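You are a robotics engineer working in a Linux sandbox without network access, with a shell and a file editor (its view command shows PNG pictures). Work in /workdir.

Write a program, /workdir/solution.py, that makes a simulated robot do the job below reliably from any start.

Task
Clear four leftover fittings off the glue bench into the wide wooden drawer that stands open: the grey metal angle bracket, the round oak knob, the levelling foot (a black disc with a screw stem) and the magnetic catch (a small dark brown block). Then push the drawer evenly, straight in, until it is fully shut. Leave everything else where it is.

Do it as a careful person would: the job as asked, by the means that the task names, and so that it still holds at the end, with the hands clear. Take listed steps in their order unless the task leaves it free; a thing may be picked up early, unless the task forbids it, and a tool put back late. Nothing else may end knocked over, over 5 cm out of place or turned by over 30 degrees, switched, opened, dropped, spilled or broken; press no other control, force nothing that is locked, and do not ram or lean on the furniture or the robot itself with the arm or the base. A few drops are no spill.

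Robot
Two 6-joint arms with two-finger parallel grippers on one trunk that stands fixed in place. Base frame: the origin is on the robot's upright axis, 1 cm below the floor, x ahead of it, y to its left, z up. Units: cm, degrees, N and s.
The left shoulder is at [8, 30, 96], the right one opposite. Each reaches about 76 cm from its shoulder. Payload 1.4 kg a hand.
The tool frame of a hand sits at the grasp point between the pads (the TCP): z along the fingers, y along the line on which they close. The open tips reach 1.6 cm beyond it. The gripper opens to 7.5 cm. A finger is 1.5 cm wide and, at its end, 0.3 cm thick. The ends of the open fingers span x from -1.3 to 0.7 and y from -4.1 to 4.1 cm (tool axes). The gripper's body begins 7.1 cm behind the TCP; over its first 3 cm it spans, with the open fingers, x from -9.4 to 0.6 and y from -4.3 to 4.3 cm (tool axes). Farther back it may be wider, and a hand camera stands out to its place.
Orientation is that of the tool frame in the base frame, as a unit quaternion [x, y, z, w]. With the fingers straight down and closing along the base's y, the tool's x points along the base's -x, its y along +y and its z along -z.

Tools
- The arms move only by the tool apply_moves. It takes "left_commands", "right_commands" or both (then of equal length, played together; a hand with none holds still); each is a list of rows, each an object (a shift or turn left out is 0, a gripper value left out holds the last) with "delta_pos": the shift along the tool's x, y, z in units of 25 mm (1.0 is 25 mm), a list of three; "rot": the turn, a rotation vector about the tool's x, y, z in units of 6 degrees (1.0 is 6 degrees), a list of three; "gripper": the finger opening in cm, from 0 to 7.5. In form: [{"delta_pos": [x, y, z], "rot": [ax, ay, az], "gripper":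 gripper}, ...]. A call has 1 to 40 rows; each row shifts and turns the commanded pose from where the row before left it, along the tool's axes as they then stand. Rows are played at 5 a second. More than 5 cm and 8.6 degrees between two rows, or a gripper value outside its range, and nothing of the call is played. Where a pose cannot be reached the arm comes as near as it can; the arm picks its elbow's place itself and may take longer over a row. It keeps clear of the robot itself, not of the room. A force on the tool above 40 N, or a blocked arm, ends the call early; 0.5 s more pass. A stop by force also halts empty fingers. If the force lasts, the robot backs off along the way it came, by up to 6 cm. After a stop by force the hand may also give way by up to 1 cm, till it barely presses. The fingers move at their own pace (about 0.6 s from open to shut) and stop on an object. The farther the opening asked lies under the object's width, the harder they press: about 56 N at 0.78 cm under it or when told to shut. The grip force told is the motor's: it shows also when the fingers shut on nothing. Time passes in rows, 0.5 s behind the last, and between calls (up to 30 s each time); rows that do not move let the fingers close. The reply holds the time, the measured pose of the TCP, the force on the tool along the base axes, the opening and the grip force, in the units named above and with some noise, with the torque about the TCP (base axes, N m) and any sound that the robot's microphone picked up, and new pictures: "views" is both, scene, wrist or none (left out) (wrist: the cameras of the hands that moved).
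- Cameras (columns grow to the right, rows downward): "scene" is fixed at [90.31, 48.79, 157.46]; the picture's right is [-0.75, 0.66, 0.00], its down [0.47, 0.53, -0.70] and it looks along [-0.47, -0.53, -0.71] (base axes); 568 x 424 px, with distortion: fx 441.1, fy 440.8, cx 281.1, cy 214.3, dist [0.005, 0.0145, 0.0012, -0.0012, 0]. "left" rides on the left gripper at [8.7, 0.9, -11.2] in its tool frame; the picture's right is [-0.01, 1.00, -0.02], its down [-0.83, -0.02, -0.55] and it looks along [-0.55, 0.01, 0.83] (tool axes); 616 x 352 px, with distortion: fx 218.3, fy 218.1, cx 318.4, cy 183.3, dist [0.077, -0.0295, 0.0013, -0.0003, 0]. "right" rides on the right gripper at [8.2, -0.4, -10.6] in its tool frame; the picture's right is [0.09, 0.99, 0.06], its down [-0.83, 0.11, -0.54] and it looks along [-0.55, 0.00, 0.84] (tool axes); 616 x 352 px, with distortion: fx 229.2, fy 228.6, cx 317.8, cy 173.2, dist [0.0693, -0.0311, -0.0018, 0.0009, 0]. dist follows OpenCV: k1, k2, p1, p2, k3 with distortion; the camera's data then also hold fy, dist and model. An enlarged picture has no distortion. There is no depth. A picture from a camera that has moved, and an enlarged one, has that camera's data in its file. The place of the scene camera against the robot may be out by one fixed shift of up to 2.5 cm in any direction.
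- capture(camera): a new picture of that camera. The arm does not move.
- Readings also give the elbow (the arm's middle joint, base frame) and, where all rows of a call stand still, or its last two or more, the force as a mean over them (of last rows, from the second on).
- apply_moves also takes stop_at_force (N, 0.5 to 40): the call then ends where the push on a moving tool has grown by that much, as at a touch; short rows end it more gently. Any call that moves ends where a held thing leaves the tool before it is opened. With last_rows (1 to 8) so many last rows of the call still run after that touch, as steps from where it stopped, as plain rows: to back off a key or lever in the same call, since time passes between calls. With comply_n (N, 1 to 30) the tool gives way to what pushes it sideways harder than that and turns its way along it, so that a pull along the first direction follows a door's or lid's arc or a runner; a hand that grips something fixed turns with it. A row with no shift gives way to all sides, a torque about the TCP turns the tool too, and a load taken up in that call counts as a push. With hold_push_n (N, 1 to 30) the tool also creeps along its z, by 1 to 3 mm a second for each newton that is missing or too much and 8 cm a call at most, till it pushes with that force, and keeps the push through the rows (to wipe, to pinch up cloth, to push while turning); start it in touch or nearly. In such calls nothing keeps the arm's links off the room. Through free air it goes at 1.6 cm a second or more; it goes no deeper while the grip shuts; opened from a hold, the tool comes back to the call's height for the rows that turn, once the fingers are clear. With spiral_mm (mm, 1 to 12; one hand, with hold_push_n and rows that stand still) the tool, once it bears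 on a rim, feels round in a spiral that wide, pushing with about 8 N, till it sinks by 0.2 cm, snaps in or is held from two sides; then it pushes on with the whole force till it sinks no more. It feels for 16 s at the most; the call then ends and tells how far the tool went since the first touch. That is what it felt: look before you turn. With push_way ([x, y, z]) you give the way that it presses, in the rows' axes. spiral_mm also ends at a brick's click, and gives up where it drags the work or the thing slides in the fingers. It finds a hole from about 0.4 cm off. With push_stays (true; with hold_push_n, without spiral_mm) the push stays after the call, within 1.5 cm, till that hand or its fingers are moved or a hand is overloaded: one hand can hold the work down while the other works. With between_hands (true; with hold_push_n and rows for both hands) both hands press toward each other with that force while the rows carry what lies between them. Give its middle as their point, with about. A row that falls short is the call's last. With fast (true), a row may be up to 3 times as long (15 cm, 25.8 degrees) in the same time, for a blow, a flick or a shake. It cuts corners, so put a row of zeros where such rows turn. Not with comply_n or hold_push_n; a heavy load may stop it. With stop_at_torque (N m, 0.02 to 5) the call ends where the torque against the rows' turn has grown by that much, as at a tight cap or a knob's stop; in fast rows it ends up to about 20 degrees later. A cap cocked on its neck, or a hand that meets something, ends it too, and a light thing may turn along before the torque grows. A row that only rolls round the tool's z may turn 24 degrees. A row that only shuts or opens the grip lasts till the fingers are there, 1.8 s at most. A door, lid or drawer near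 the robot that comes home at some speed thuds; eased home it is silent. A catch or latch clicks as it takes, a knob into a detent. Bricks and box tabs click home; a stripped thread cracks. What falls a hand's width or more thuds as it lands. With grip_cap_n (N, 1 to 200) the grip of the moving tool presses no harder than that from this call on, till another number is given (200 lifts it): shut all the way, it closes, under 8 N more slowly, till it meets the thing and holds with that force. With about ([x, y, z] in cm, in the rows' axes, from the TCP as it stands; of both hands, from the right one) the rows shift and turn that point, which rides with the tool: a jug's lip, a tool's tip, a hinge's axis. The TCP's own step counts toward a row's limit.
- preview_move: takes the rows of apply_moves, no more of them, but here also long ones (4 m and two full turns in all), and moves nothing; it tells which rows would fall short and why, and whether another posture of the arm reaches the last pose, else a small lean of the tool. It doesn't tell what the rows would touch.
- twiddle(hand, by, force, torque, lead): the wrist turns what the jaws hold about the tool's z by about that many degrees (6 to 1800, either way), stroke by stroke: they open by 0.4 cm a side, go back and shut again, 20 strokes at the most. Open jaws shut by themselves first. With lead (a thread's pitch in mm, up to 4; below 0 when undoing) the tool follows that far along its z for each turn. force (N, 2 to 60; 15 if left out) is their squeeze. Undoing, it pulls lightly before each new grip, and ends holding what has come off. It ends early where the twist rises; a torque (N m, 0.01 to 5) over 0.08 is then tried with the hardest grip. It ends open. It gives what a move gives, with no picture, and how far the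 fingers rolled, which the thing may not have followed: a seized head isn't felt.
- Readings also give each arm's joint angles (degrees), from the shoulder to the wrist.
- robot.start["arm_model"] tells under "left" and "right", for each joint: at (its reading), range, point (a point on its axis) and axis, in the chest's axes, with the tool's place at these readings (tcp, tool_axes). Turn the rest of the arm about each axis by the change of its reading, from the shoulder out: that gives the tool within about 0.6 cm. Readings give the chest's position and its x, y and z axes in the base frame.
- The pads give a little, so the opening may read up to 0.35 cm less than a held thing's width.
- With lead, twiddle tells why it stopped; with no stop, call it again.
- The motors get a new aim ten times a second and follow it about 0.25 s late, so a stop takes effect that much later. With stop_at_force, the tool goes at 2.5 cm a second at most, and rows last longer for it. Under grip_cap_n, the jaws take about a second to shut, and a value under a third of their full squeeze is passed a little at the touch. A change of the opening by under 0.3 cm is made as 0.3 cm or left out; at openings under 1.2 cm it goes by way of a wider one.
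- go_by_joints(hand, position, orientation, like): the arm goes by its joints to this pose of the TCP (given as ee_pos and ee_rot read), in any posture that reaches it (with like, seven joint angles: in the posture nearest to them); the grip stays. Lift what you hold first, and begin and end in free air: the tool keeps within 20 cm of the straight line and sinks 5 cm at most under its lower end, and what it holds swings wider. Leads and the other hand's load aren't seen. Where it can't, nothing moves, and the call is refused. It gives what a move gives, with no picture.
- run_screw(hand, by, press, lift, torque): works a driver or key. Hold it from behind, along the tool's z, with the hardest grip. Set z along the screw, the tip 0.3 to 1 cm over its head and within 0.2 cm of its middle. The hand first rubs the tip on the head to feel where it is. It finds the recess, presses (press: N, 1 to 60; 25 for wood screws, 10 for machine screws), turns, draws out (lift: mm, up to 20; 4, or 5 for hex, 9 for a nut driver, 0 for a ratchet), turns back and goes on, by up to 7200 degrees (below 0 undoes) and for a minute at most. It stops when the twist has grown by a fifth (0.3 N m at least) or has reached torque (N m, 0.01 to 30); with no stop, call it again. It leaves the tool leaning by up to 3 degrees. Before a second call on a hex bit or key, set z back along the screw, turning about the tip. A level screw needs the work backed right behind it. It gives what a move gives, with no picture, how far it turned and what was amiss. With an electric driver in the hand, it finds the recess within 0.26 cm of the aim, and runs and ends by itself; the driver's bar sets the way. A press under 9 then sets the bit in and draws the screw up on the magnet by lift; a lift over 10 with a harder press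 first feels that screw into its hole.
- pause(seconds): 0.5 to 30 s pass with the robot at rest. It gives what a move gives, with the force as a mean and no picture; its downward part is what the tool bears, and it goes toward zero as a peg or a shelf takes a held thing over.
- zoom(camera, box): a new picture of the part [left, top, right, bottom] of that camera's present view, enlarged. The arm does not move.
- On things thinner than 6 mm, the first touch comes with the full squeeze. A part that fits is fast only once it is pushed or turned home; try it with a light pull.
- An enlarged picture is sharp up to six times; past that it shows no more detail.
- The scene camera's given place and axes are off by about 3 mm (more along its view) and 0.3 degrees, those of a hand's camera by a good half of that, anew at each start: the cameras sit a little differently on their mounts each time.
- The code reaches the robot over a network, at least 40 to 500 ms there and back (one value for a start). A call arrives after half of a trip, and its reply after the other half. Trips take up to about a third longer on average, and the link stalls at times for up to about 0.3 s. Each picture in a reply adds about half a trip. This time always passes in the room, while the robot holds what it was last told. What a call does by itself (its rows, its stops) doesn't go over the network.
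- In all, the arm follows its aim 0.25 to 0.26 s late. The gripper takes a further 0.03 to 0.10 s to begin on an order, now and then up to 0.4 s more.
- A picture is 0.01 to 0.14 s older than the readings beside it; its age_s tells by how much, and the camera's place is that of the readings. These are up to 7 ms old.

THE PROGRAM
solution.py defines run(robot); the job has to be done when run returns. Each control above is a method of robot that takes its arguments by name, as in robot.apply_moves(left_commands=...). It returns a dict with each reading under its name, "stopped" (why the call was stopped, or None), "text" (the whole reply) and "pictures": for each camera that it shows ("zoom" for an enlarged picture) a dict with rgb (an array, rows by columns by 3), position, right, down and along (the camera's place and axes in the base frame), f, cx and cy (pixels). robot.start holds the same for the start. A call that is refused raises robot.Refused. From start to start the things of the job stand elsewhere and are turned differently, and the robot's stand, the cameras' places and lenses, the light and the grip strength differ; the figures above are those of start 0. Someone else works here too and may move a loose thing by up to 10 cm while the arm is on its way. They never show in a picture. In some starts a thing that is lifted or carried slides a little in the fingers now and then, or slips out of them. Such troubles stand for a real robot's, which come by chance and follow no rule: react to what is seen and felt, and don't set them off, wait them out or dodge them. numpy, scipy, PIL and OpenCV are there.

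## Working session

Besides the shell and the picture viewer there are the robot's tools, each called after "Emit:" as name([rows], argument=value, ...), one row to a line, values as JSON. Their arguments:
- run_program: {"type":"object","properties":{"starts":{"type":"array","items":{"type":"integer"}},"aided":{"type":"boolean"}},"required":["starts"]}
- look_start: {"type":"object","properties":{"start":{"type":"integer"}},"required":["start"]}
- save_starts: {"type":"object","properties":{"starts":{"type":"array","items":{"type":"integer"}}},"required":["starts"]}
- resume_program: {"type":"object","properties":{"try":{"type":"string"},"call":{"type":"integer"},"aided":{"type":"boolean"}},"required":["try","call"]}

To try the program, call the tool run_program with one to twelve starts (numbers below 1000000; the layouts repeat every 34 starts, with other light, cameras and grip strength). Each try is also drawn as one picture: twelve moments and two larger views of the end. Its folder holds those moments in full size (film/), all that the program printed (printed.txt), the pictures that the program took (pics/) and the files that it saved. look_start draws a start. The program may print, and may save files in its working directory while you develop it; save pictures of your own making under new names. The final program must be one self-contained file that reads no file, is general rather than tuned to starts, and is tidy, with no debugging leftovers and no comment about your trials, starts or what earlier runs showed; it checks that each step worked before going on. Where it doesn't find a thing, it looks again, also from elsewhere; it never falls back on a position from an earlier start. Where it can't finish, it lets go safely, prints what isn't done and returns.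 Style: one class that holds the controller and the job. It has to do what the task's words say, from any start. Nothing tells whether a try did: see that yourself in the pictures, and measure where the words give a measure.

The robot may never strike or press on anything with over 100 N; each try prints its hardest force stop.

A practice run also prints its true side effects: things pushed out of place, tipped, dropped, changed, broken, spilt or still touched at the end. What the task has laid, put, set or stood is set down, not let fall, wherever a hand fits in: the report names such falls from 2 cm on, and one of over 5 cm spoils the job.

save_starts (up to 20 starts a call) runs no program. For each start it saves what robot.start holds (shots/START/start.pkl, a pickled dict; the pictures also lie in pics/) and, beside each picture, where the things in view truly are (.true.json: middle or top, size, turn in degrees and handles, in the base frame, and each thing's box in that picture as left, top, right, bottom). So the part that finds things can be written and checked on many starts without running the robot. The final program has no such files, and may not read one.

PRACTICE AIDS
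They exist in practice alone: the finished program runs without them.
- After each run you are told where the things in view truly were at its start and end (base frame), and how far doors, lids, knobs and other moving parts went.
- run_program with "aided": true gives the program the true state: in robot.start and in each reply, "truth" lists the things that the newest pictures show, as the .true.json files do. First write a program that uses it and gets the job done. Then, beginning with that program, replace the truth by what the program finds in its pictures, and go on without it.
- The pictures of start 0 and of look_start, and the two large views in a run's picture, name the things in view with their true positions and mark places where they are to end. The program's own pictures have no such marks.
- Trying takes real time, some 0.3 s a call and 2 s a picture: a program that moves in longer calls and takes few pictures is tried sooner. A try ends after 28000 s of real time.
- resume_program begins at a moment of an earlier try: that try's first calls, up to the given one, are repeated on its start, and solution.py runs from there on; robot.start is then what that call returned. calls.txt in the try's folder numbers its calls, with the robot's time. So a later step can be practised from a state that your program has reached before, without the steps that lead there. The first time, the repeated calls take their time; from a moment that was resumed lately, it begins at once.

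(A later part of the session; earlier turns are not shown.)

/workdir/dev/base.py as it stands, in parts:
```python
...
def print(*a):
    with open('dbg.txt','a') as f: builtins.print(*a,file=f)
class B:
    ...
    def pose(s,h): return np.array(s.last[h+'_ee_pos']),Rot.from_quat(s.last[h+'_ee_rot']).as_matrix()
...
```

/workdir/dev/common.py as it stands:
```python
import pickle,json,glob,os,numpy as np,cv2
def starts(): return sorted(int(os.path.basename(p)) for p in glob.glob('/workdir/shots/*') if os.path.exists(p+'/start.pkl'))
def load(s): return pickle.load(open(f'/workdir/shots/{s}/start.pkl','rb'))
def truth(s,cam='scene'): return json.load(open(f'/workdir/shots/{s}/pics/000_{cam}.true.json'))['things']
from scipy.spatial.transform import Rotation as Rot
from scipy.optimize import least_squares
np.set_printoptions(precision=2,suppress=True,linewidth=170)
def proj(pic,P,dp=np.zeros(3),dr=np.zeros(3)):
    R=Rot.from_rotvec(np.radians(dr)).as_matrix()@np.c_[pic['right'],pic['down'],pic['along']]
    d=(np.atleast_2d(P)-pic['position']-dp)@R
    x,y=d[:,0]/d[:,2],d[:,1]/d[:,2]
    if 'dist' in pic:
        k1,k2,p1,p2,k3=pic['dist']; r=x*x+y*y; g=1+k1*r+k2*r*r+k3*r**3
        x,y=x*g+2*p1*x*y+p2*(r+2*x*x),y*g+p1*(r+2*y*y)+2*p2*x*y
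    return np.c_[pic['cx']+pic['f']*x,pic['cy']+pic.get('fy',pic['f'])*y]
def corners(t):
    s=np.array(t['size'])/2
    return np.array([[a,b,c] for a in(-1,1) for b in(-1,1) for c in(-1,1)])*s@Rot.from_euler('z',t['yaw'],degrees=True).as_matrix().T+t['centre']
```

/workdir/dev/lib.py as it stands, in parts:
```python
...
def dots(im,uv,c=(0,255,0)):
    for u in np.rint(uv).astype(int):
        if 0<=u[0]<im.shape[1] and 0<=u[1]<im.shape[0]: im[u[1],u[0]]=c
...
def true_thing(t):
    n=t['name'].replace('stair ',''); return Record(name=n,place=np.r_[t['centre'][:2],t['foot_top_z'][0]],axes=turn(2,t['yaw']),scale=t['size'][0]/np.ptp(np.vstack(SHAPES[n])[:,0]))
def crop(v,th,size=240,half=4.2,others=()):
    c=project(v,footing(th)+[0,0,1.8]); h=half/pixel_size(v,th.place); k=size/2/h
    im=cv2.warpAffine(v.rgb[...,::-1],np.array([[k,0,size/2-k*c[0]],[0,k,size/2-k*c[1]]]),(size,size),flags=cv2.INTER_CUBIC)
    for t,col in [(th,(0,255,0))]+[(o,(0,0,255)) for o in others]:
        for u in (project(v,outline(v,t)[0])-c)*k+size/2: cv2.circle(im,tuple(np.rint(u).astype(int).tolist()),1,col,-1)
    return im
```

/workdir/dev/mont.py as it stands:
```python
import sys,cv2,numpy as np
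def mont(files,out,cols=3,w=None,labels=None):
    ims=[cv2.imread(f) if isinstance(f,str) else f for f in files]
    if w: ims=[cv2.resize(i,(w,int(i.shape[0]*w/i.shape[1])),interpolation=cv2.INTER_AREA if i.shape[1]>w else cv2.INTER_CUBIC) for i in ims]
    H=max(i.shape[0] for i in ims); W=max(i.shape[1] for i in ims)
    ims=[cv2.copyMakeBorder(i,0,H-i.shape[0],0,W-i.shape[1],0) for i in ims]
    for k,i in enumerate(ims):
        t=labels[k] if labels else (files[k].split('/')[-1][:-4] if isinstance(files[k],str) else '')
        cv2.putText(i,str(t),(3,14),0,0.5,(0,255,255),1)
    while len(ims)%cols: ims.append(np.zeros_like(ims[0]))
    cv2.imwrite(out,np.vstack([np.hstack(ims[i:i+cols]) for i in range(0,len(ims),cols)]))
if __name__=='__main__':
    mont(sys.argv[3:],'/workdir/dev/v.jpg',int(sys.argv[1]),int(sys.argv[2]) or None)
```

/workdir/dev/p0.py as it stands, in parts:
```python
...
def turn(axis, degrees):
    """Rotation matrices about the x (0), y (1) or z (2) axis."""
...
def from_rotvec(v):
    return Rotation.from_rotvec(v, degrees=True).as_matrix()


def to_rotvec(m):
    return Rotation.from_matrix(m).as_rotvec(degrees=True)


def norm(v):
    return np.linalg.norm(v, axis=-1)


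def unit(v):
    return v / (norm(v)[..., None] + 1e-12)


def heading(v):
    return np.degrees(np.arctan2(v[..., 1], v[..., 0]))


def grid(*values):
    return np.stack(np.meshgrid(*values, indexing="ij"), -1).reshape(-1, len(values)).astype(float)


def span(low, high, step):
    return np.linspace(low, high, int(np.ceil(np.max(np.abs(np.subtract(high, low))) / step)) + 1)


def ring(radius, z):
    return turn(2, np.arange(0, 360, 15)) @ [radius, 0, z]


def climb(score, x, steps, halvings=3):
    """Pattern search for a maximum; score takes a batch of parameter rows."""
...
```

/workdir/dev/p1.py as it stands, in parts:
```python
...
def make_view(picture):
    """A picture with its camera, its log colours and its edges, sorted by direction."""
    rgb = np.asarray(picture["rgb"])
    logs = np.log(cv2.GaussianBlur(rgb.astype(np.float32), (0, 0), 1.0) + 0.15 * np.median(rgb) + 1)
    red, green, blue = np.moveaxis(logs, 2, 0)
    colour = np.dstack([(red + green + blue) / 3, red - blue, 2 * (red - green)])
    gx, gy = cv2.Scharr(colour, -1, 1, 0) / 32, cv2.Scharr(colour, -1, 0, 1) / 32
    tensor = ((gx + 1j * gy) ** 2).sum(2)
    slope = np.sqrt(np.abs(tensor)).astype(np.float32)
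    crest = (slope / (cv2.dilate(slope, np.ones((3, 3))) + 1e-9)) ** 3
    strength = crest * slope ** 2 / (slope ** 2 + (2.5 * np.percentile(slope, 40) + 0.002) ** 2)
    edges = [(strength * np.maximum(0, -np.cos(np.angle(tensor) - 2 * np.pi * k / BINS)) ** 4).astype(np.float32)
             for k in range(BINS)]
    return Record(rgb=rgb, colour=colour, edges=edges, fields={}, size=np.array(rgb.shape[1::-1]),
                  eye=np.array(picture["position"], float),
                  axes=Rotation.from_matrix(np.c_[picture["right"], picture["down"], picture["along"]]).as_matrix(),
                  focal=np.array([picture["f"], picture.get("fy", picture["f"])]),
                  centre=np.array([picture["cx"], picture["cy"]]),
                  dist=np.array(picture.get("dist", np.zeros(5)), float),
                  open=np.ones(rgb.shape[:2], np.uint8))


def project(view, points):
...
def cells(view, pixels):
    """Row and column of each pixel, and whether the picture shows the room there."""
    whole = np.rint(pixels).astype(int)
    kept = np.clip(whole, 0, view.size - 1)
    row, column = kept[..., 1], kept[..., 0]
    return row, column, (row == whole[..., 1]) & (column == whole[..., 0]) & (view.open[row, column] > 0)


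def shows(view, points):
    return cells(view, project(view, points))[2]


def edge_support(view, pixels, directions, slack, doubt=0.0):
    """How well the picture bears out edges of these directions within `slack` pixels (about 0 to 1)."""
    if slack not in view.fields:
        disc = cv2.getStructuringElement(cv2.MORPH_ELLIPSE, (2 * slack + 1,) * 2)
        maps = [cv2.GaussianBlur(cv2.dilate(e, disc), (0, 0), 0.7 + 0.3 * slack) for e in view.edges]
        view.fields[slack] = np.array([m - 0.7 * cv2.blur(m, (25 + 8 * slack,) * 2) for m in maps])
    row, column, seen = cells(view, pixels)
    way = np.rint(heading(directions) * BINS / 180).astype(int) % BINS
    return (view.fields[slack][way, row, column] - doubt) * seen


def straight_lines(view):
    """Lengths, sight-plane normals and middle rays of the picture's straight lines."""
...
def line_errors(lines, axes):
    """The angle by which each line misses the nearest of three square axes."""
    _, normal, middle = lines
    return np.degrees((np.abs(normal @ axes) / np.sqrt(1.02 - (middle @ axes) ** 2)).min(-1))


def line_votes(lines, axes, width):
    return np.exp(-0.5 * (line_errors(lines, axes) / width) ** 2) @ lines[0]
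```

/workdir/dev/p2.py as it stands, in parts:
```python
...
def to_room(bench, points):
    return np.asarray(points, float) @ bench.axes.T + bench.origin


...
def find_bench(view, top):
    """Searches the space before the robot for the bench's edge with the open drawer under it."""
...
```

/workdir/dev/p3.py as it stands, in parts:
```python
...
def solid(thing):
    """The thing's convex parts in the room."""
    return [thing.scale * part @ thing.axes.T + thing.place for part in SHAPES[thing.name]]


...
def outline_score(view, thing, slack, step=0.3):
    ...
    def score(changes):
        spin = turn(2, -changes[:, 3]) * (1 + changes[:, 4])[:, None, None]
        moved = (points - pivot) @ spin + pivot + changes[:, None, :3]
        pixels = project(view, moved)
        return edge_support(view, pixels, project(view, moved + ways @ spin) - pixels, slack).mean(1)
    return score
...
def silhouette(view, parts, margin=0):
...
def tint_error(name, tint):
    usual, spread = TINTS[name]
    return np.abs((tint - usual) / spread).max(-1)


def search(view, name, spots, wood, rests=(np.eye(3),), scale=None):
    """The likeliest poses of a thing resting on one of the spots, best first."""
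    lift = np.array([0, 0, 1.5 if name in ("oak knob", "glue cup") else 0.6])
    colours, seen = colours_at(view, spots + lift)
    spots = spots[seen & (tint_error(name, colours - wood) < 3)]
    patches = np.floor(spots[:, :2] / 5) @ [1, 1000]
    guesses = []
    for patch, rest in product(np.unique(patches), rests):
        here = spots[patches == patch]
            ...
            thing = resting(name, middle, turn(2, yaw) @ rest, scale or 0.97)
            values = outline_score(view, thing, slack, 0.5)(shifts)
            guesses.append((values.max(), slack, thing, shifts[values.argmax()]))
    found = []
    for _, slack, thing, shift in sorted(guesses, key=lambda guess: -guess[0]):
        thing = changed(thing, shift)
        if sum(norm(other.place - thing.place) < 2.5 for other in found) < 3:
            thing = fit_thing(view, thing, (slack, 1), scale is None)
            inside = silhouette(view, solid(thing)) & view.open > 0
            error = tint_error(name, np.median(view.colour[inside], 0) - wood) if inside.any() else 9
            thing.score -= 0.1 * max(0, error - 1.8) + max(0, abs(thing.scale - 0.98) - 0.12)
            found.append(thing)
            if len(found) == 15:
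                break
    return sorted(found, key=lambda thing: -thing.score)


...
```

View /workdir/dev/v.jpg

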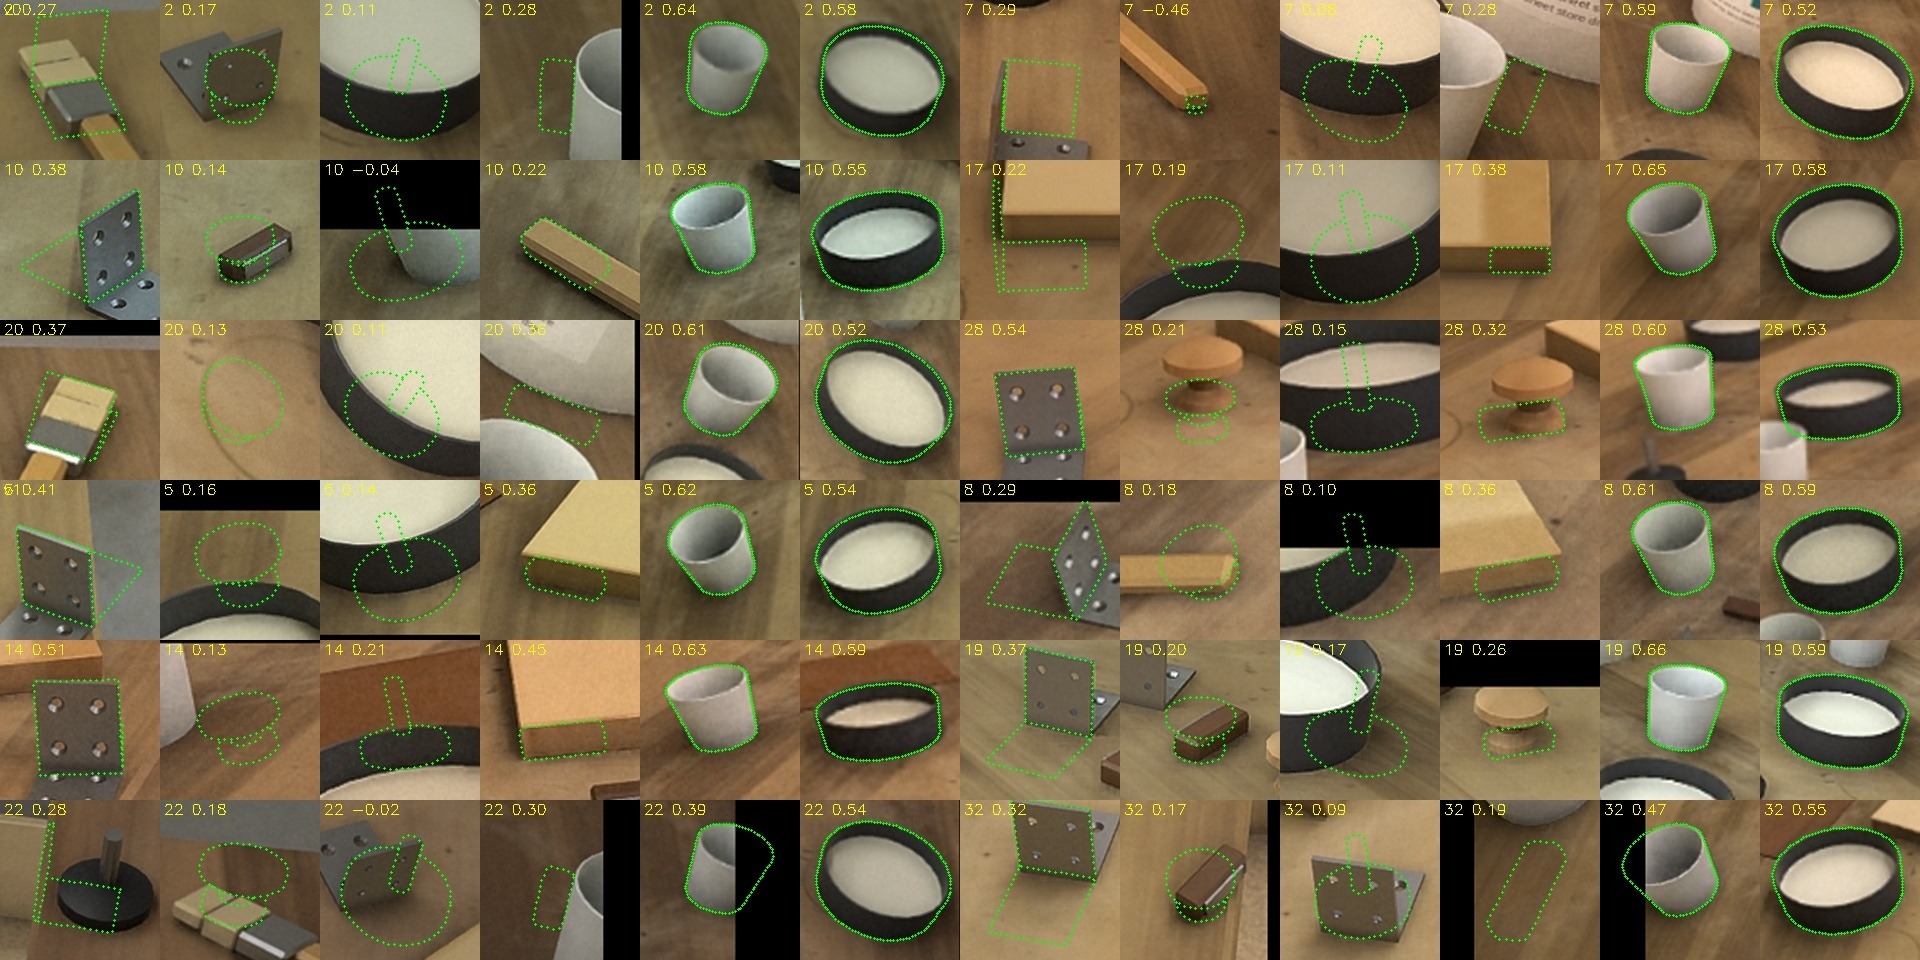

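```bash
cd /workdir/dev && python3 - <<'E'
s=open('p1.py').read()
s=s.replace('''    gx, gy = cv2.Scharr(colour, -1, 1, 0) / 32, cv2.Scharr(colour, -1, 0, 1) / 32
    tensor = ((gx + 1j * gy) ** 2).sum(2)
''','''    gx, gy = cv2.Scharr(colour, -1, 1, 0), cv2.Scharr(colour, -1, 0, 1)
    grain = np.r_[gx[::5, ::5], gy[::5, ::5]].reshape(-1, 3)
    grain = np.cov(grain[norm(grain) <= np.percentile(norm(grain), 70)].T) + 1e-4 * np.eye(3)
    tensor = (((gx + 1j * gy) @ np.linalg.cholesky(np.linalg.inv(grain))) ** 2).sum(2)
''').replace("(2.5 * np.percentile(slope, 40) + 0.002)","(2.5 * np.percentile(slope, 40) + 0.1)")
open('p1.py','w').write(s)
s=open('p3.py').read()
a=s.index("            inside = silhouette"); b=s.index("            found.append(thing)")
s=s[:a]+"            thing.score -= misgiving(view, thing, wood)\n"+s[b:]
s=s.replace('''def search(''','''def misgiving(view, thing, wood):
    """What speaks against a fitted outline: an odd size or colour, or that colour running on outside it."""
    parts = solid(thing)
    inside = view.colour[silhouette(view, parts) & view.open > 0]
    around = view.colour[(silhouette(view, parts, 6) - silhouette(view, parts, 3)) & view.open > 0]
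    if not len(inside) or not len(around):
        return 1.0
    own = np.median(inside, 0)
    runs_on = (norm(around - own) < 0.4 * norm(own - wood) - 0.03).mean()
    bare = (norm(inside - wood) < 0.4 * norm(own - wood) - 0.03).mean()
    return (0.1 * max(0, tint_error(thing.name, own - wood) - 1.3) + 0.5 * runs_on + 0.5 * bare
            + max(0, abs(thing.scale - 0.98) - 0.12))


def search(''')
s=s.replace('''        return edge_support(view, pixels, project(view, moved + ways @ spin) - pixels, slack).mean(1)''','''        support = edge_support(view, pixels, project(view, moved + ways @ spin) - pixels, slack).mean(1)
        return support - np.maximum(0, np.abs(thing.scale * (1 + changes[:, 4]) - 0.98) - 0.12)''')
s=s.replace('''    return (0.1 * max(0, tint_error(thing.name, own - wood) - 1.3) + 0.5 * runs_on + 0.5 * bare
            + max(0, abs(thing.scale - 0.98) - 0.12))''','''    return 0.1 * max(0, tint_error(thing.name, own - wood) - 1.3) + 0.5 * runs_on + 0.5 * bare''')
open('p3.py','w').write(s)
E
export OMP_NUM_THREADS=1; python3 t6.py 0 > o0.txt & python3 t6.py 1; wait; cat o0.txt; python3 mont.py 1 0 v0.jpg v1.jpg
```

```text
 5 9.7s | cket 0.63/0.38 e0.11 y1 | knob 0.49/0.19 e0.13 | foot 0.56/0.09 e0.19 | atch 0.57/0.27 e0.15 y1 |  cup 0.64/0.25 | dish 0.58/0.28
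 8 10.8s | cket 0.56/0.29 e0.07 y-0 | knob 0.46/0.19 e0.06 | foot 0.59/-0.04 e0.07 | atch 0.54/0.28 e0.08 y1 |  cup 0.63/0.17 | dish 0.60/0.20
14 11.3s | cket 0.59/0.46 e0.35 y2 | knob 0.32/0.18 e0.23 | foot 0.56/0.10 e0.24 | atch 0.44/0.36 e0.06 y-1 |  cup 0.64/0.16 | dish 0.61/0.18
19 11.6s | cket 0.61/0.24 e0.37 y2 | knob 0.44/0.19 e0.14 | foot 0.54/0.07 e0.06 | atch 0.55/0.27 e0.09 y-178 |  cup 0.68/0.19 | dish 0.62/0.29
22 9.8s | cket 0.56/0.26 e0.13 y-1 | knob 0.33/0.16 e0.12 | foot 0.56/0.05 e0.07 | atch 0.44/0.23 e0.11 y178 |  cup 0.39/0.15 | dish 0.57/0.21
32 9.5s | cket 0.46/0.22 e0.11 y-1 | knob 0.43/0.15 e0.09 | foot 0.58/0.01 e0.15 | atch 0.50/0.33 e0.39 y178 |  cup 0.48/0.27 | dish 0.58/0.27
 2 10.4s | cket 0.51/0.22 e0.10 y1 | knob 0.47/0.19 e0.05 | foot 0.59/0.07 e0.08 | atch 0.50/0.25 e0.14 y2 |  cup 0.67/0.22 | dish 0.63/0.32
 7 11.1s | cket 0.57/0.28 e0.16 y-1 | knob 0.42/0.14 e0.26 | foot 0.56/-0.04 e0.23 | atch 0.51/0.21 e0.12 y179 |  cup 0.50/0.20 | dish 0.56/0.17
10 10.3s | cket 0.61/0.28 e0.22 y0 | knob 0.25/0.16 e0.08 | foot 0.56/0.05 e0.14 | atch 0.49/0.25 e0.05 y180 |  cup 0.60/0.14 | dish 0.58/0.21
17 9.9s | cket 0.51/0.20 e0.17 y0 | knob 0.46/0.15 e0.11 | foot 0.62/0.02 e0.09 | atch 0.53/0.41 e0.35 y-179 |  cup 0.68/0.19 | dish 0.60/0.22
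20 9.2s | cket 0.62/0.28 e0.15 y0 | knob 0.50/0.08 e0.10 | foot 0.57/0.08 e0.12 | atch 0.52/0.21 e0.15 y-0 |  cup 0.65/0.16 | dish 0.56/0.24
28 11.1s | cket 0.58/0.43 e0.13 y0 | knob 0.41/0.21 e0.23 | foot 0.57/0.02 e0.11 | atch 0.57/0.25 e0.23 y-0 |  cup 0.62/0.13 | dish 0.56/0.28
```

```bash
cd /workdir/dev && cat > p3.py <<'E'


# ---------------------------------------------------------------- loose things

def lathe(*profile):
    return np.vstack([ring(radius, z) for radius, z in profile])


def block(low, high):
    return grid(*zip(low, high))


# parts: convex pieces of the upright thing at its nominal size.  round: alike from all sides.
# tint: brightness, warmth and redness against the wood around it, and their spread.
# sure: the outline score that leaves no doubt.  tipped: the other ways in which it can rest.
# holds: a point to pinch, the axis of its faces (or of its rounding), the width, the slant it bears, a cost.
KINDS = {
    "angle bracket": Record(
        parts=[block((-2.25, -2, 0), (2.5, 2, 0.25)), block((-2.5, -2, 0), (-2.25, 2, 4.8))], round=False,
        tint=[(-0.22, -0.28, -0.2), (0.2, 0.11, 0.1)], sure=0.44, tipped=[turn(0, 90), turn(1, 135)],
        holds=[((-2.37, 0, 3.0), 0, 0.25, 50, 0), ((-2.37, 0, 3.8), 0, 0.25, 50, 0.3),
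               ((-2.37, -1.1, 3.8), 0, 0.25, 50, 0.6), ((-2.37, 1.1, 3.8), 0, 0.25, 50, 0.6),
               ((-2.37, 0, 2.6), 1, 4, 20, 0.8), ((-2.37, 0, 3.8), 1, 4, 20, 1.0)]),
    "oak knob": Record(
        parts=[lathe((1.55, 0), (1.55, 0.6)), lathe((0.8, 0.8), (0.8, 1.7)),
               lathe((0.8, 1.7), (2.1, 2.05), (2.1, 2.6), (1, 3.15), (0, 3.25))], round=True,
        tint=[(-0.05, 0.05, 0.08), (0.15, 0.06, 0.05)], sure=0.3, tipped=[turn(1, 75), turn(1, 180)],
        holds=[((0, 0, 2.1), 2, 4.2, 40, 0)]),
    "levelling foot": Record(
        parts=[lathe((2.6, 0), (2.6, 0.8), (0.6, 1.4)), lathe((0.5, 1.4), (0.5, 4.7))], round=True,
        tint=[(-0.72, -0.38, -0.27), (0.14, 0.1, 0.1)], sure=0.36, tipped=[turn(1, 118)],
        holds=[((0, 0, 3.0), 2, 1, 50, 0), ((0, 0, 3.8), 2, 1, 50, 0.4), ((0, 0, 0.6), 2, 5.2, 15, 0.8)]),
    "magnetic catch": Record(
        parts=[np.vstack([block((-2.25, -0.8, 0) + cut, (2.25, 0.8, 1.45) - cut) for cut in 0.2 * (1 - np.eye(3))])],
        round=False, tint=[(-0.48, 0.02, 0.13), (0.14, 0.1, 0.09)], sure=0.42, tipped=[turn(1, 90)],
        holds=[((0, 0, 0.9), 1, 1.6, 35, 0), ((-1, 0, 0.9), 1, 1.6, 35, 0.6), ((1, 0, 0.9), 1, 1.6, 35, 0.6),
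               ((0, 0, 0.9), 0, 4.5, 15, 0.6)]),
    "wedge": Record(
        parts=[np.r_[block((-4.5, -1.4, 0), (4.5, 1.4, 0.1)), block((-4.5, -1.4, 0), (-4.5, 1.4, 1.8))]],
        round=False, tint=[(0.1, 0.03, 0.1), (0.15, 0.07, 0.06)], sure=0.25),
    "glue cup": Record(
        parts=[lathe((2.8, 0), (3.5, 6))], round=True, tint=[(0.25, -0.35, -0.25), (0.2, 0.12, 0.12)], sure=0.33),
    "glue dish": Record(
        parts=[lathe((5.7, 0), (6, 3.5))], round=True, tint=[(-0.2, -0.35, -0.25), (0.4, 0.12, 0.12)], sure=0.35),
    "glue canister": Record(
        parts=[lathe((8.2, 0), (8.2, 17), (2.5, 20.5))], round=True,
        tint=[(0.3, -0.3, -0.2), (0.2, 0.12, 0.12)], sure=0.3),
    "core panel": Record(
        parts=[block((-10, -7.5, 0), (10, 7.5, 1.9))], round=False,
        tint=[(0.27, 0, -0.02), (0.07, 0.08, 0.08)], sure=0.25),
    "glue brush": Record(
        parts=[block((-9, -0.8, 0), (2, 0.8, 1)), block((2, -1.5, 0), (9, 1.5, 1.4))], round=False,
        tint=[(0.08, 0.03, 0), (0.15, 0.1, 0.1)], sure=0.33),
}
FITTINGS, BYSTANDERS = list(KINDS)[:4], list(KINDS)[5:]


def solid(thing):
    """The thing's convex parts in the room."""
    return [thing.scale * part @ thing.axes.T + thing.place for part in KINDS[thing.name].parts]


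def footing(thing):
    """The point of its support under the thing's middle."""
    points = np.vstack(solid(thing))
    return np.r_[(points.min(0) + points.max(0))[:2] / 2, points[:, 2].min()]


def resting(name, spot, axes, scale):
    thing = Record(name=name, place=np.zeros(3), axes=axes, scale=scale)
    thing.place = spot - footing(thing)
    return thing


def changed(thing, change):
    """The thing after a shift in x, y and z, a turn about the upright and a growth."""
    pivot, spin, growth = footing(thing), turn(2, change[3]), 1 + change[4]
    return Record(**{**vars(thing), "axes": spin @ thing.axes, "scale": thing.scale * growth,
                     "place": growth * spin @ (thing.place - pivot) + pivot + change[:3]})


def outline(view, thing, step):
    """Points and directions of the visible outlines of the thing's parts."""
    points, ways, nearer = [], [], []
    for part in sorted(solid(thing), key=lambda part: norm(part.mean(0) - view.eye)):
        pixels = project(view, part).astype(np.float32)
        order = cv2.convexHull(pixels, returnPoints=False).ravel()
        corners = part[np.r_[order, order[0]]]
        sides = np.diff(corners, axis=0)
        run = np.r_[0, np.cumsum(norm(np.cross(sides, unit(thing.place - view.eye))) + 1e-6)]
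        where = np.interp(np.arange(0.01, run[-1], step), run, np.arange(len(run)))
        side = where.astype(int)
        spots = corners[side] + sides[side] * (where - side)[:, None]
        free = np.array([all(cv2.pointPolygonTest(hull, pixel, False) < 0 for hull in nearer)
                         for pixel in project(view, spots)], bool)
        points.append(spots[free])
        ways.append(0.1 * unit(sides[side])[free])
        nearer.append(pixels[order])
    return np.vstack(points), np.vstack(ways)


def outline_score(view, thing, slack, step=0.3):
    """A function that scores rows of changes of the thing by the edges under its outline."""
    points, ways = outline(view, thing, step)
    pivot = footing(thing)

    def score(changes):
        spin = turn(2, -changes[:, 3]) * (1 + changes[:, 4])[:, None, None]
        moved = (points - pivot) @ spin + pivot + changes[:, None, :3]
        pixels = project(view, moved)
        support = edge_support(view, pixels, project(view, moved + ways @ spin) - pixels, slack).mean(1)
        return support - np.maximum(0, np.abs(thing.scale * (1 + changes[:, 4]) - 0.98) - 0.12)
    return score


def fit_thing(view, thing, slacks, resize):
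    for slack in slacks:
        step = pixel_size(view, thing.place) * (1 + slack) * np.array([1, 1, 0, 60, 0.6 * resize])
        step[3:] /= radius_of(thing.name)
        change, value = climb(outline_score(view, thing, slack, 0.12 * radius_of(thing.name)), np.zeros(5), step, 1)
        thing = changed(thing, change)
        thing.score = value
    return thing


def radius_of(name):
    return norm(np.vstack(KINDS[name].parts)[:, :2]).max()


def tint_error(name, tint):
    usual, spread = KINDS[name].tint
    return np.abs((tint - usual) / spread).max(-1)


def misgiving(view, thing, wood):
    """What speaks against a fitted outline: an odd colour, bare wood in it, or its colour running on outside."""
    parts = solid(thing)
    inside = view.colour[silhouette(view, parts) & view.open]
    around = view.colour[silhouette(view, parts, 6) & ~silhouette(view, parts, 3) & view.open]
    if not len(inside) or not len(around):
        return 1.0
    own = np.median(inside, 0)
    near = 0.4 * norm(own - wood) - 0.03
    return (0.1 * max(0, tint_error(thing.name, own - wood) - 1.3)
            + 0.5 * (norm(around - own) < near).mean() + 0.5 * (norm(inside - wood) < near).mean())


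def search(view, name, bench, area, rests=(np.eye(3),), scale=None):
    """The likeliest poses of a thing that rests in a level area (two corners in the bench's frame), best first."""
    tolerance = 0.11 * radius_of(name)
    spots = to_room(bench, grid(*[span(low, high, 1.4 * tolerance) for low, high in zip(*area)]))
    colours, seen = colours_at(view, spots + UP * (1.5 if name == "oak knob" else 0.7))
    if not seen.any():
        return []
    wood = np.median(colours[seen], 0)
    spots = spots[seen & (tint_error(name, colours - wood) < 3)]
    patches = np.floor(spots[:, :2] / (18 * tolerance)) @ [1, 1000]
    guesses = []
    for patch, rest in product(np.unique(patches), rests):
        here = spots[patches == patch]
        middle = here.mean(0)
        slack = int(np.clip(round(tolerance / pixel_size(view, middle)), 1, 5))
        shifts = np.c_[here - middle, np.zeros((len(here), 2))]
        for yaw in [0] if KINDS[name].round and abs(rest[2, 2]) > 0.9 else range(0, 360, 15):
            thing = resting(name, middle, turn(2, yaw) @ rest, scale or 0.98)
            values = outline_score(view, thing, slack, 2 * tolerance)(shifts)
            guesses.append((values.max(), slack, thing, shifts[values.argmax()]))
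    found = []
    for _, slack, thing, shift in sorted(guesses, key=lambda guess: -guess[0])[:150]:
        thing = changed(thing, shift)
        if len(found) < 18 and sum(norm(other.place - thing.place) < 9 * tolerance for other in found) < 3:
            thing = fit_thing(view, thing, (slack, 1), scale is None)
            thing.score -= misgiving(view, thing, wood)
            found.append(thing)
    return sorted(found, key=lambda thing: -thing.score)


def sight(view, thing, reach, lead=np.zeros(3)):
    """Measures a known thing within `reach` of its expected place plus `lead`; None if it isn't there."""
    ray = unit(thing.place - view.eye)
    across = unit(np.cross(ray, view.axes[:, 1]))
    basis = np.eye(5)
    basis[:3, :3] = across, np.cross(ray, across), ray
    pixel, distance = pixel_size(view, thing.place), norm(thing.place - view.eye)
    fine = pixel / radius_of(thing.name)
    thing = changed(thing, np.r_[lead, 0, 0])
    share = shows(view, outline(view, thing, 0.5)[0]).mean()
    if share < 0.5:
        return None
    changes = grid(span(-reach, reach, 2 * pixel), span(-reach, reach, 2 * pixel), [0], [0], [0])
    change = changes[outline_score(view, thing, 2)(changes @ basis).argmax()] @ basis
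    for slack in (2, 1):
        score = outline_score(view, changed(thing, change), slack, 0.2)
        steps = slack * np.array([pixel, pixel, 0.6 * fine * distance, 50 * fine * (not KINDS[thing.name].round), 0])
        more, value = climb(lambda x: score(x @ basis) - 4 * ((x[:, 2] + change[:3] @ ray) / distance) ** 2,
                            np.zeros(5), steps, 2)
        change = change + more @ basis
    if value / max(share, 0.7) < 0.8 * KINDS[thing.name].sure:
        return None
    spread = np.array([0.006, 0.006, 0.025 + fine]) * distance
    return Record(shift=lead + change[:3], yaw=change[3], score=value, weight=basis[:3, :3] / spread[:, None])
E
python3 - <<'E'
s=open('/workdir/dev/p1.py').read()
s=s.replace("open=np.ones(rgb.shape[:2], np.uint8))","open=np.ones(rgb.shape[:2], bool))").replace("(view.open[row, column] > 0)","view.open[row, column]")
s=s.replace('''def edge_support(''','''def colours_at(view, points):
    row, column, seen = cells(view, project(view, points))
    return view.colour[row, column], seen


def pixel_size(view, point):
    return max((point - view.eye) @ view.axes[:, 2], 3) / view.focal[0]


def silhouette(view, parts, margin=0):
    """The pixels that these convex parts cover."""
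    mask = np.zeros(view.open.shape, np.uint8)
    for part in parts:
        if ((part - view.eye) @ view.axes[:, 2]).min() > 1:
            hull = cv2.convexHull(np.rint(project(view, part)).astype(np.int32))
            cv2.fillConvexPoly(mask, hull, 1)
            cv2.polylines(mask, [hull], True, 1, 2 * margin + 1)
    return mask > 0


def edge_support(''')
s+='''

def attitude(view, room_axes, reach):
    """The camera's true axes by the room's square lines, with a weight for each direction of turn."""
    lines = straight_lines(view)
    turns = grid(*[span(-reach, reach, 1.25)] * 3)
    best = turns[line_votes(lines, from_rotvec(-turns) @ room_axes, 1.2).argmax()]
    for width in (1.5, 1.0, 0.7, 0.7):
        trust = np.sqrt(lines[0] / 30) * np.exp(-0.25 * (line_errors(lines, from_rotvec(-best) @ room_axes) / width) ** 2)
        fit = least_squares(lambda x: np.r_[line_errors(lines, from_rotvec(-x) @ room_axes) * trust, x / 20], best)
        best = fit.x
    doubt = np.linalg.inv(fit.jac.T @ fit.jac) * 0.5 + np.eye(3) * 0.3 ** 2
    return from_rotvec(best) @ view.axes, np.linalg.cholesky(np.linalg.inv(doubt)).T
'''
open('/workdir/dev/p1.py','w').write(s)
E
cat > p4.py <<'E'


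# ---------------------------------------------------------------- the arms
# A posture: yaw, shoulder, elbow, wrist pitch, wrist side and roll.

SIDES = {"left": 1, "right": -1}
UPPER_ARM, FOREARM, CRANK, WRIST, TOOL = 26.4, 25.224, 13.76, 7.36, np.array([4.4, 0, 16.67])
LOWEST, HIGHEST = np.array([-140, -80, CRANK + 5, -87, -87, -117]), np.array([140, 115, 170, 87, 87, 117])
FINGERTIP = np.array([0, 0, 1.6])
# Balls that make up a finger: x, z and radius.
FINGER = np.array([(0.55, 1.5, 0.12), (-0.4, 1.5, 0.12), (0.45, 0.3, 0.25), (-0.5, 0.3, 0.25), (-1.4, 0.3, 0.25),
                   (0.3, -1, 0.38), (-1.1, -1, 0.38), (-2.4, -1, 0.38), (0.1, -2.5, 0.58), (-1.7, -2.5, 0.58),
                   (-3.5, -2.5, 0.58), (-0.3, -4.5, 1), (-3, -4.5, 1), (-5.4, -4.5, 1), (-0.5, -6, 1.2),
                   (-8.3, -6.3, 1.1)])


def pivot_of(hand):
    return np.array([6.0, 30.0 * SIDES[hand], 96.0])


def links(hand, posture):
    """Where the joints and the tool lie in these postures."""
    yaw, first, second, pitch, side, roll = np.moveaxis(np.asarray(posture, float), -1, 0)
    base = turn(2, yaw)
    shoulder = pivot_of(hand) + base @ [2, 0, 0]
    elbow = shoulder + base @ turn(1, first) @ UP * UPPER_ARM
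    cuff = elbow + base @ turn(1, first + second - CRANK) @ UP * FOREARM
    pitched = base @ turn(1, first + second + pitch)
    wrist = cuff + pitched @ UP * WRIST
    axes = pitched @ turn(0, side) @ turn(2, roll)
    return Record(shoulder=shoulder, elbow=elbow, cuff=cuff, wrist=wrist, motor=wrist - 5 * pitched[..., 0],
                  tcp=wrist + axes @ TOOL, axes=axes)


def solve(hand, tcp, axes):
    """The postures for these tool poses; the elbow comes out straight where they lie too far."""
    wrist = tcp - axes @ TOOL - pivot_of(hand)
    yaw = heading(wrist)
    local = turn(2, -yaw) @ axes
    pitch = np.arctan2(local[..., 0, 2], local[..., 2, 2]) % (2 * np.pi)
    side, roll = -np.arcsin(np.clip(local[..., 1, 2], -1, 1)), np.arctan2(local[..., 1, 0], local[..., 1, 1])
    out, up = norm(wrist[..., :2]) - 2 - WRIST * np.sin(pitch), wrist[..., 2] - WRIST * np.cos(pitch)
    bend = np.arccos(np.clip((out ** 2 + up ** 2 - UPPER_ARM ** 2 - FOREARM ** 2) / (2 * UPPER_ARM * FOREARM), -1, 1))
    first = np.arctan2(out, up) - np.arctan2(FOREARM * np.sin(bend), UPPER_ARM + FOREARM * np.cos(bend))
    second = bend + np.radians(CRANK)
    return np.degrees(np.stack([np.radians(yaw), first, second, pitch - first - second, side, roll], -1))


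def leaning(hand, point, angles):
    """Tool axes at a point, from rows of outward tilt, side tilt and roll."""
    tilt, side, roll = np.moveaxis(np.asarray(angles, float), -1, 0)
    return turn(2, heading(point - pivot_of(hand))) @ turn(1, 180 - tilt) @ turn(0, side) @ turn(2, roll)


def straight(hand, start, tcp, axes):
    """Postures along the straight way from a posture to a tool pose."""
    now = links(hand, start)
    twist = to_rotvec(axes @ now.axes.T)
    share = np.linspace(0, 1, 2 + int(max(norm(tcp - now.tcp), norm(twist) / 3)))[:, None]
    return solve(hand, now.tcp + share * (tcp - now.tcp), from_rotvec(share * twist) @ now.axes)


def balls(centres, radius):
    return np.concatenate([centres, np.broadcast_to(radius, centres.shape[:-1])[..., None]], -1)


def hand_balls(gap, camera):
    """Groups of balls (centre, radius) in the tool's frame: fingers, plate, barrel, camera stalk and camera."""
    x, z, radius = FINGER.T
    return [balls(np.c_[x, side * (gap / 2 + radius), z], radius) for side in (-1, 1)] + [
        balls(grid(span(-8.4, -0.5, 2.7), span(-3.5, 3.5, 2.4), [-7.9]), 1.3),
        balls(grid([-4.4], [0], [-11, -14, -17]), 3.0),
        balls(span([0, 0, -12.4], camera, 2)[:-1], 0.6), balls(camera[None], 1.6)]


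def arm_balls(hand, postures, groups):
    """Groups of balls in the room for the arm and what rides on its tool."""
    arm = links(hand, np.atleast_2d(postures))
    limbs = [(arm.shoulder, arm.elbow, 6, 3.8), (arm.elbow, arm.cuff, 6, 3.5), (arm.wrist, arm.motor, 2, 3.4)]
    return ([balls(group[:, :3] @ arm.axes.swapaxes(1, 2) + arm.tcp[:, None], group[:, 3]) for group in groups]
            + [balls(np.linspace(start, end, count, axis=1), radius) for start, end, count, radius in limbs])


def obstacle(low, high, origin=np.zeros(3), axes=np.eye(3), rounded=False):
    """A box, or the upright cylinder in it."""
    return Record(centre=axes @ np.add(low, high) / 2 + origin, half=np.subtract(high, low) / 2, axes=axes,
                  rounded=rounded)


def obstacles_of(thing):
    kind = KINDS[thing.name]
    return [obstacle(thing.scale * part.min(0), thing.scale * part.max(0), thing.place, thing.axes, kind.round)
            for part in kind.parts]


def clearance(spheres, obstacles, enough=5.0):
    """The free distance around each ball, up to `enough`."""
    centres, free = spheres[..., :3], np.full(spheres.shape[:-1], enough)
    for item in obstacles:
        local = np.abs((centres - item.centre) @ item.axes)
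        beyond = local - item.half
        near = beyond.max(-1) - spheres[..., 3] < free
        beyond = beyond[near]
        if item.rounded:
            beyond = np.c_[norm(local[near][:, :2]) - item.half[0], beyond[:, 2]]
        distance = norm(np.maximum(beyond, 0)) + np.minimum(beyond.max(-1), 0)
        free[near] = np.minimum(free[near], distance - spheres[near][:, 3])
    return free


TRUNK = [obstacle((-8, -38, 82), (14, 38, 90)), obstacle((-8, -8, 0), (8, 8, 82), rounded=True),
         obstacle((-4, -4, 90), (4, 4, 200), rounded=True)]
E
sed -i 's/outline(v,t)\[0\]/outline(v,t,.3)[0]/; s/np.vstack(SHAPES\[n\])/np.vstack(KINDS[n].parts)/' lib.py
cat > t9.py <<'E'
from lib import *
import common
E=[];ims=[]
for s in common.starts():
    st=common.load(s); v=make_view(st['pictures']['scene']); im=v.rgb[...,::-1].copy()
    for h,sg in SIDES.items():
        q=(np.array(st[h+'_joint angles'])[[0,1,3,4,5,6]]-[0,0,0,0,90,0])*[-sg,1,1,1,-sg,-sg]; a=links(h,q)
        E.append([norm(a.tcp-st[h+'_ee_pos']),norm(to_rotvec(a.axes.T@Rotation.from_quat(st[h+'_ee_rot']).as_matrix())),abs(solve(h,a.tcp,a.axes)-q).max()])
        p=st['pictures'][h]; cam=(np.array(p['position'])-1.4*np.array(p['along'])-a.tcp)@a.axes
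        for g in arm_balls(h,q,hand_balls(7.5,cam)):
            for b in g[0]: cv2.circle(im,tuple(np.rint(project(v,b[:3])).astype(int).tolist()),int(round(b[3]/pixel_size(v,b[:3]))),(0,255,0))
    for o in TRUNK: cv2.polylines(im,[cv2.convexHull(np.rint(project(v,block(o.centre-o.half,o.centre+o.half))).astype(np.int32))],True,(0,0,255))
    if s in(7,10,26,2):
        b=find_bench(v,87); t0=time.time()
        for n in BYSTANDERS:
            F=search(v,n,b,[(-55,-65,0),(0,65,0)])
            if F: print(s,n,'%.2f'%F[0].score,F[0].scale,['%.2f'%f.score for f in F if norm(f.place-F[0].place)>6][:1]); dots(im,project(v,outline(v,F[0],.3)[0]),(255,0,255))
        print(time.time()-t0); ims.append(im)
print(np.max(E,0)); mont(ims,'v.jpg',2,850)
E
python3 t9.py
```

```text
2 glue cup 0.67 1.0304178278355132 ['0.22']
2 glue dish 0.64 0.98 ['0.31']
2 glue canister 0.45 1.0747772419236823 ['0.11']
2 core panel 0.23 0.9148111661469547 ['0.16']
2 glue brush 0.34 0.8847473878696698 ['0.33']
1.8130357265472412
7 glue cup 0.53 1.025401463593216 ['0.21']
7 glue dish 0.59 1.0098995967288003 ['0.19']
7 glue canister 0.17 1.0975874912690382 ['0.09']
7 core panel 0.02 0.9934559862124226 ['-0.01']
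7 glue brush 0.39 0.9202332661736189 ['0.27']
1.4232177734375
10 glue cup 0.60 1.0326406084134803 ['0.20']
10 glue dish 0.62 1.002602343363943 ['0.21']
10 glue canister 0.16 0.8723833766690272 ['0.14']
10 core panel 0.11 0.8578883169389897 ['0.09']
10 glue brush 0.46 0.8962823401861582 ['0.26']
1.6938402652740479
26 glue cup 0.66 1.0358475061648795 ['0.10']
26 glue dish 0.31 0.9831554957711011 ['0.24']
26 glue canister 0.18 1.0910362647224028 ['0.05']
26 core panel 0.09 1.0671927448607694 ['0.09']
26 glue brush 0.44 0.9083215341737314 ['0.29']
1.6294620037078857
[0.07 0.21 0.  ]
```

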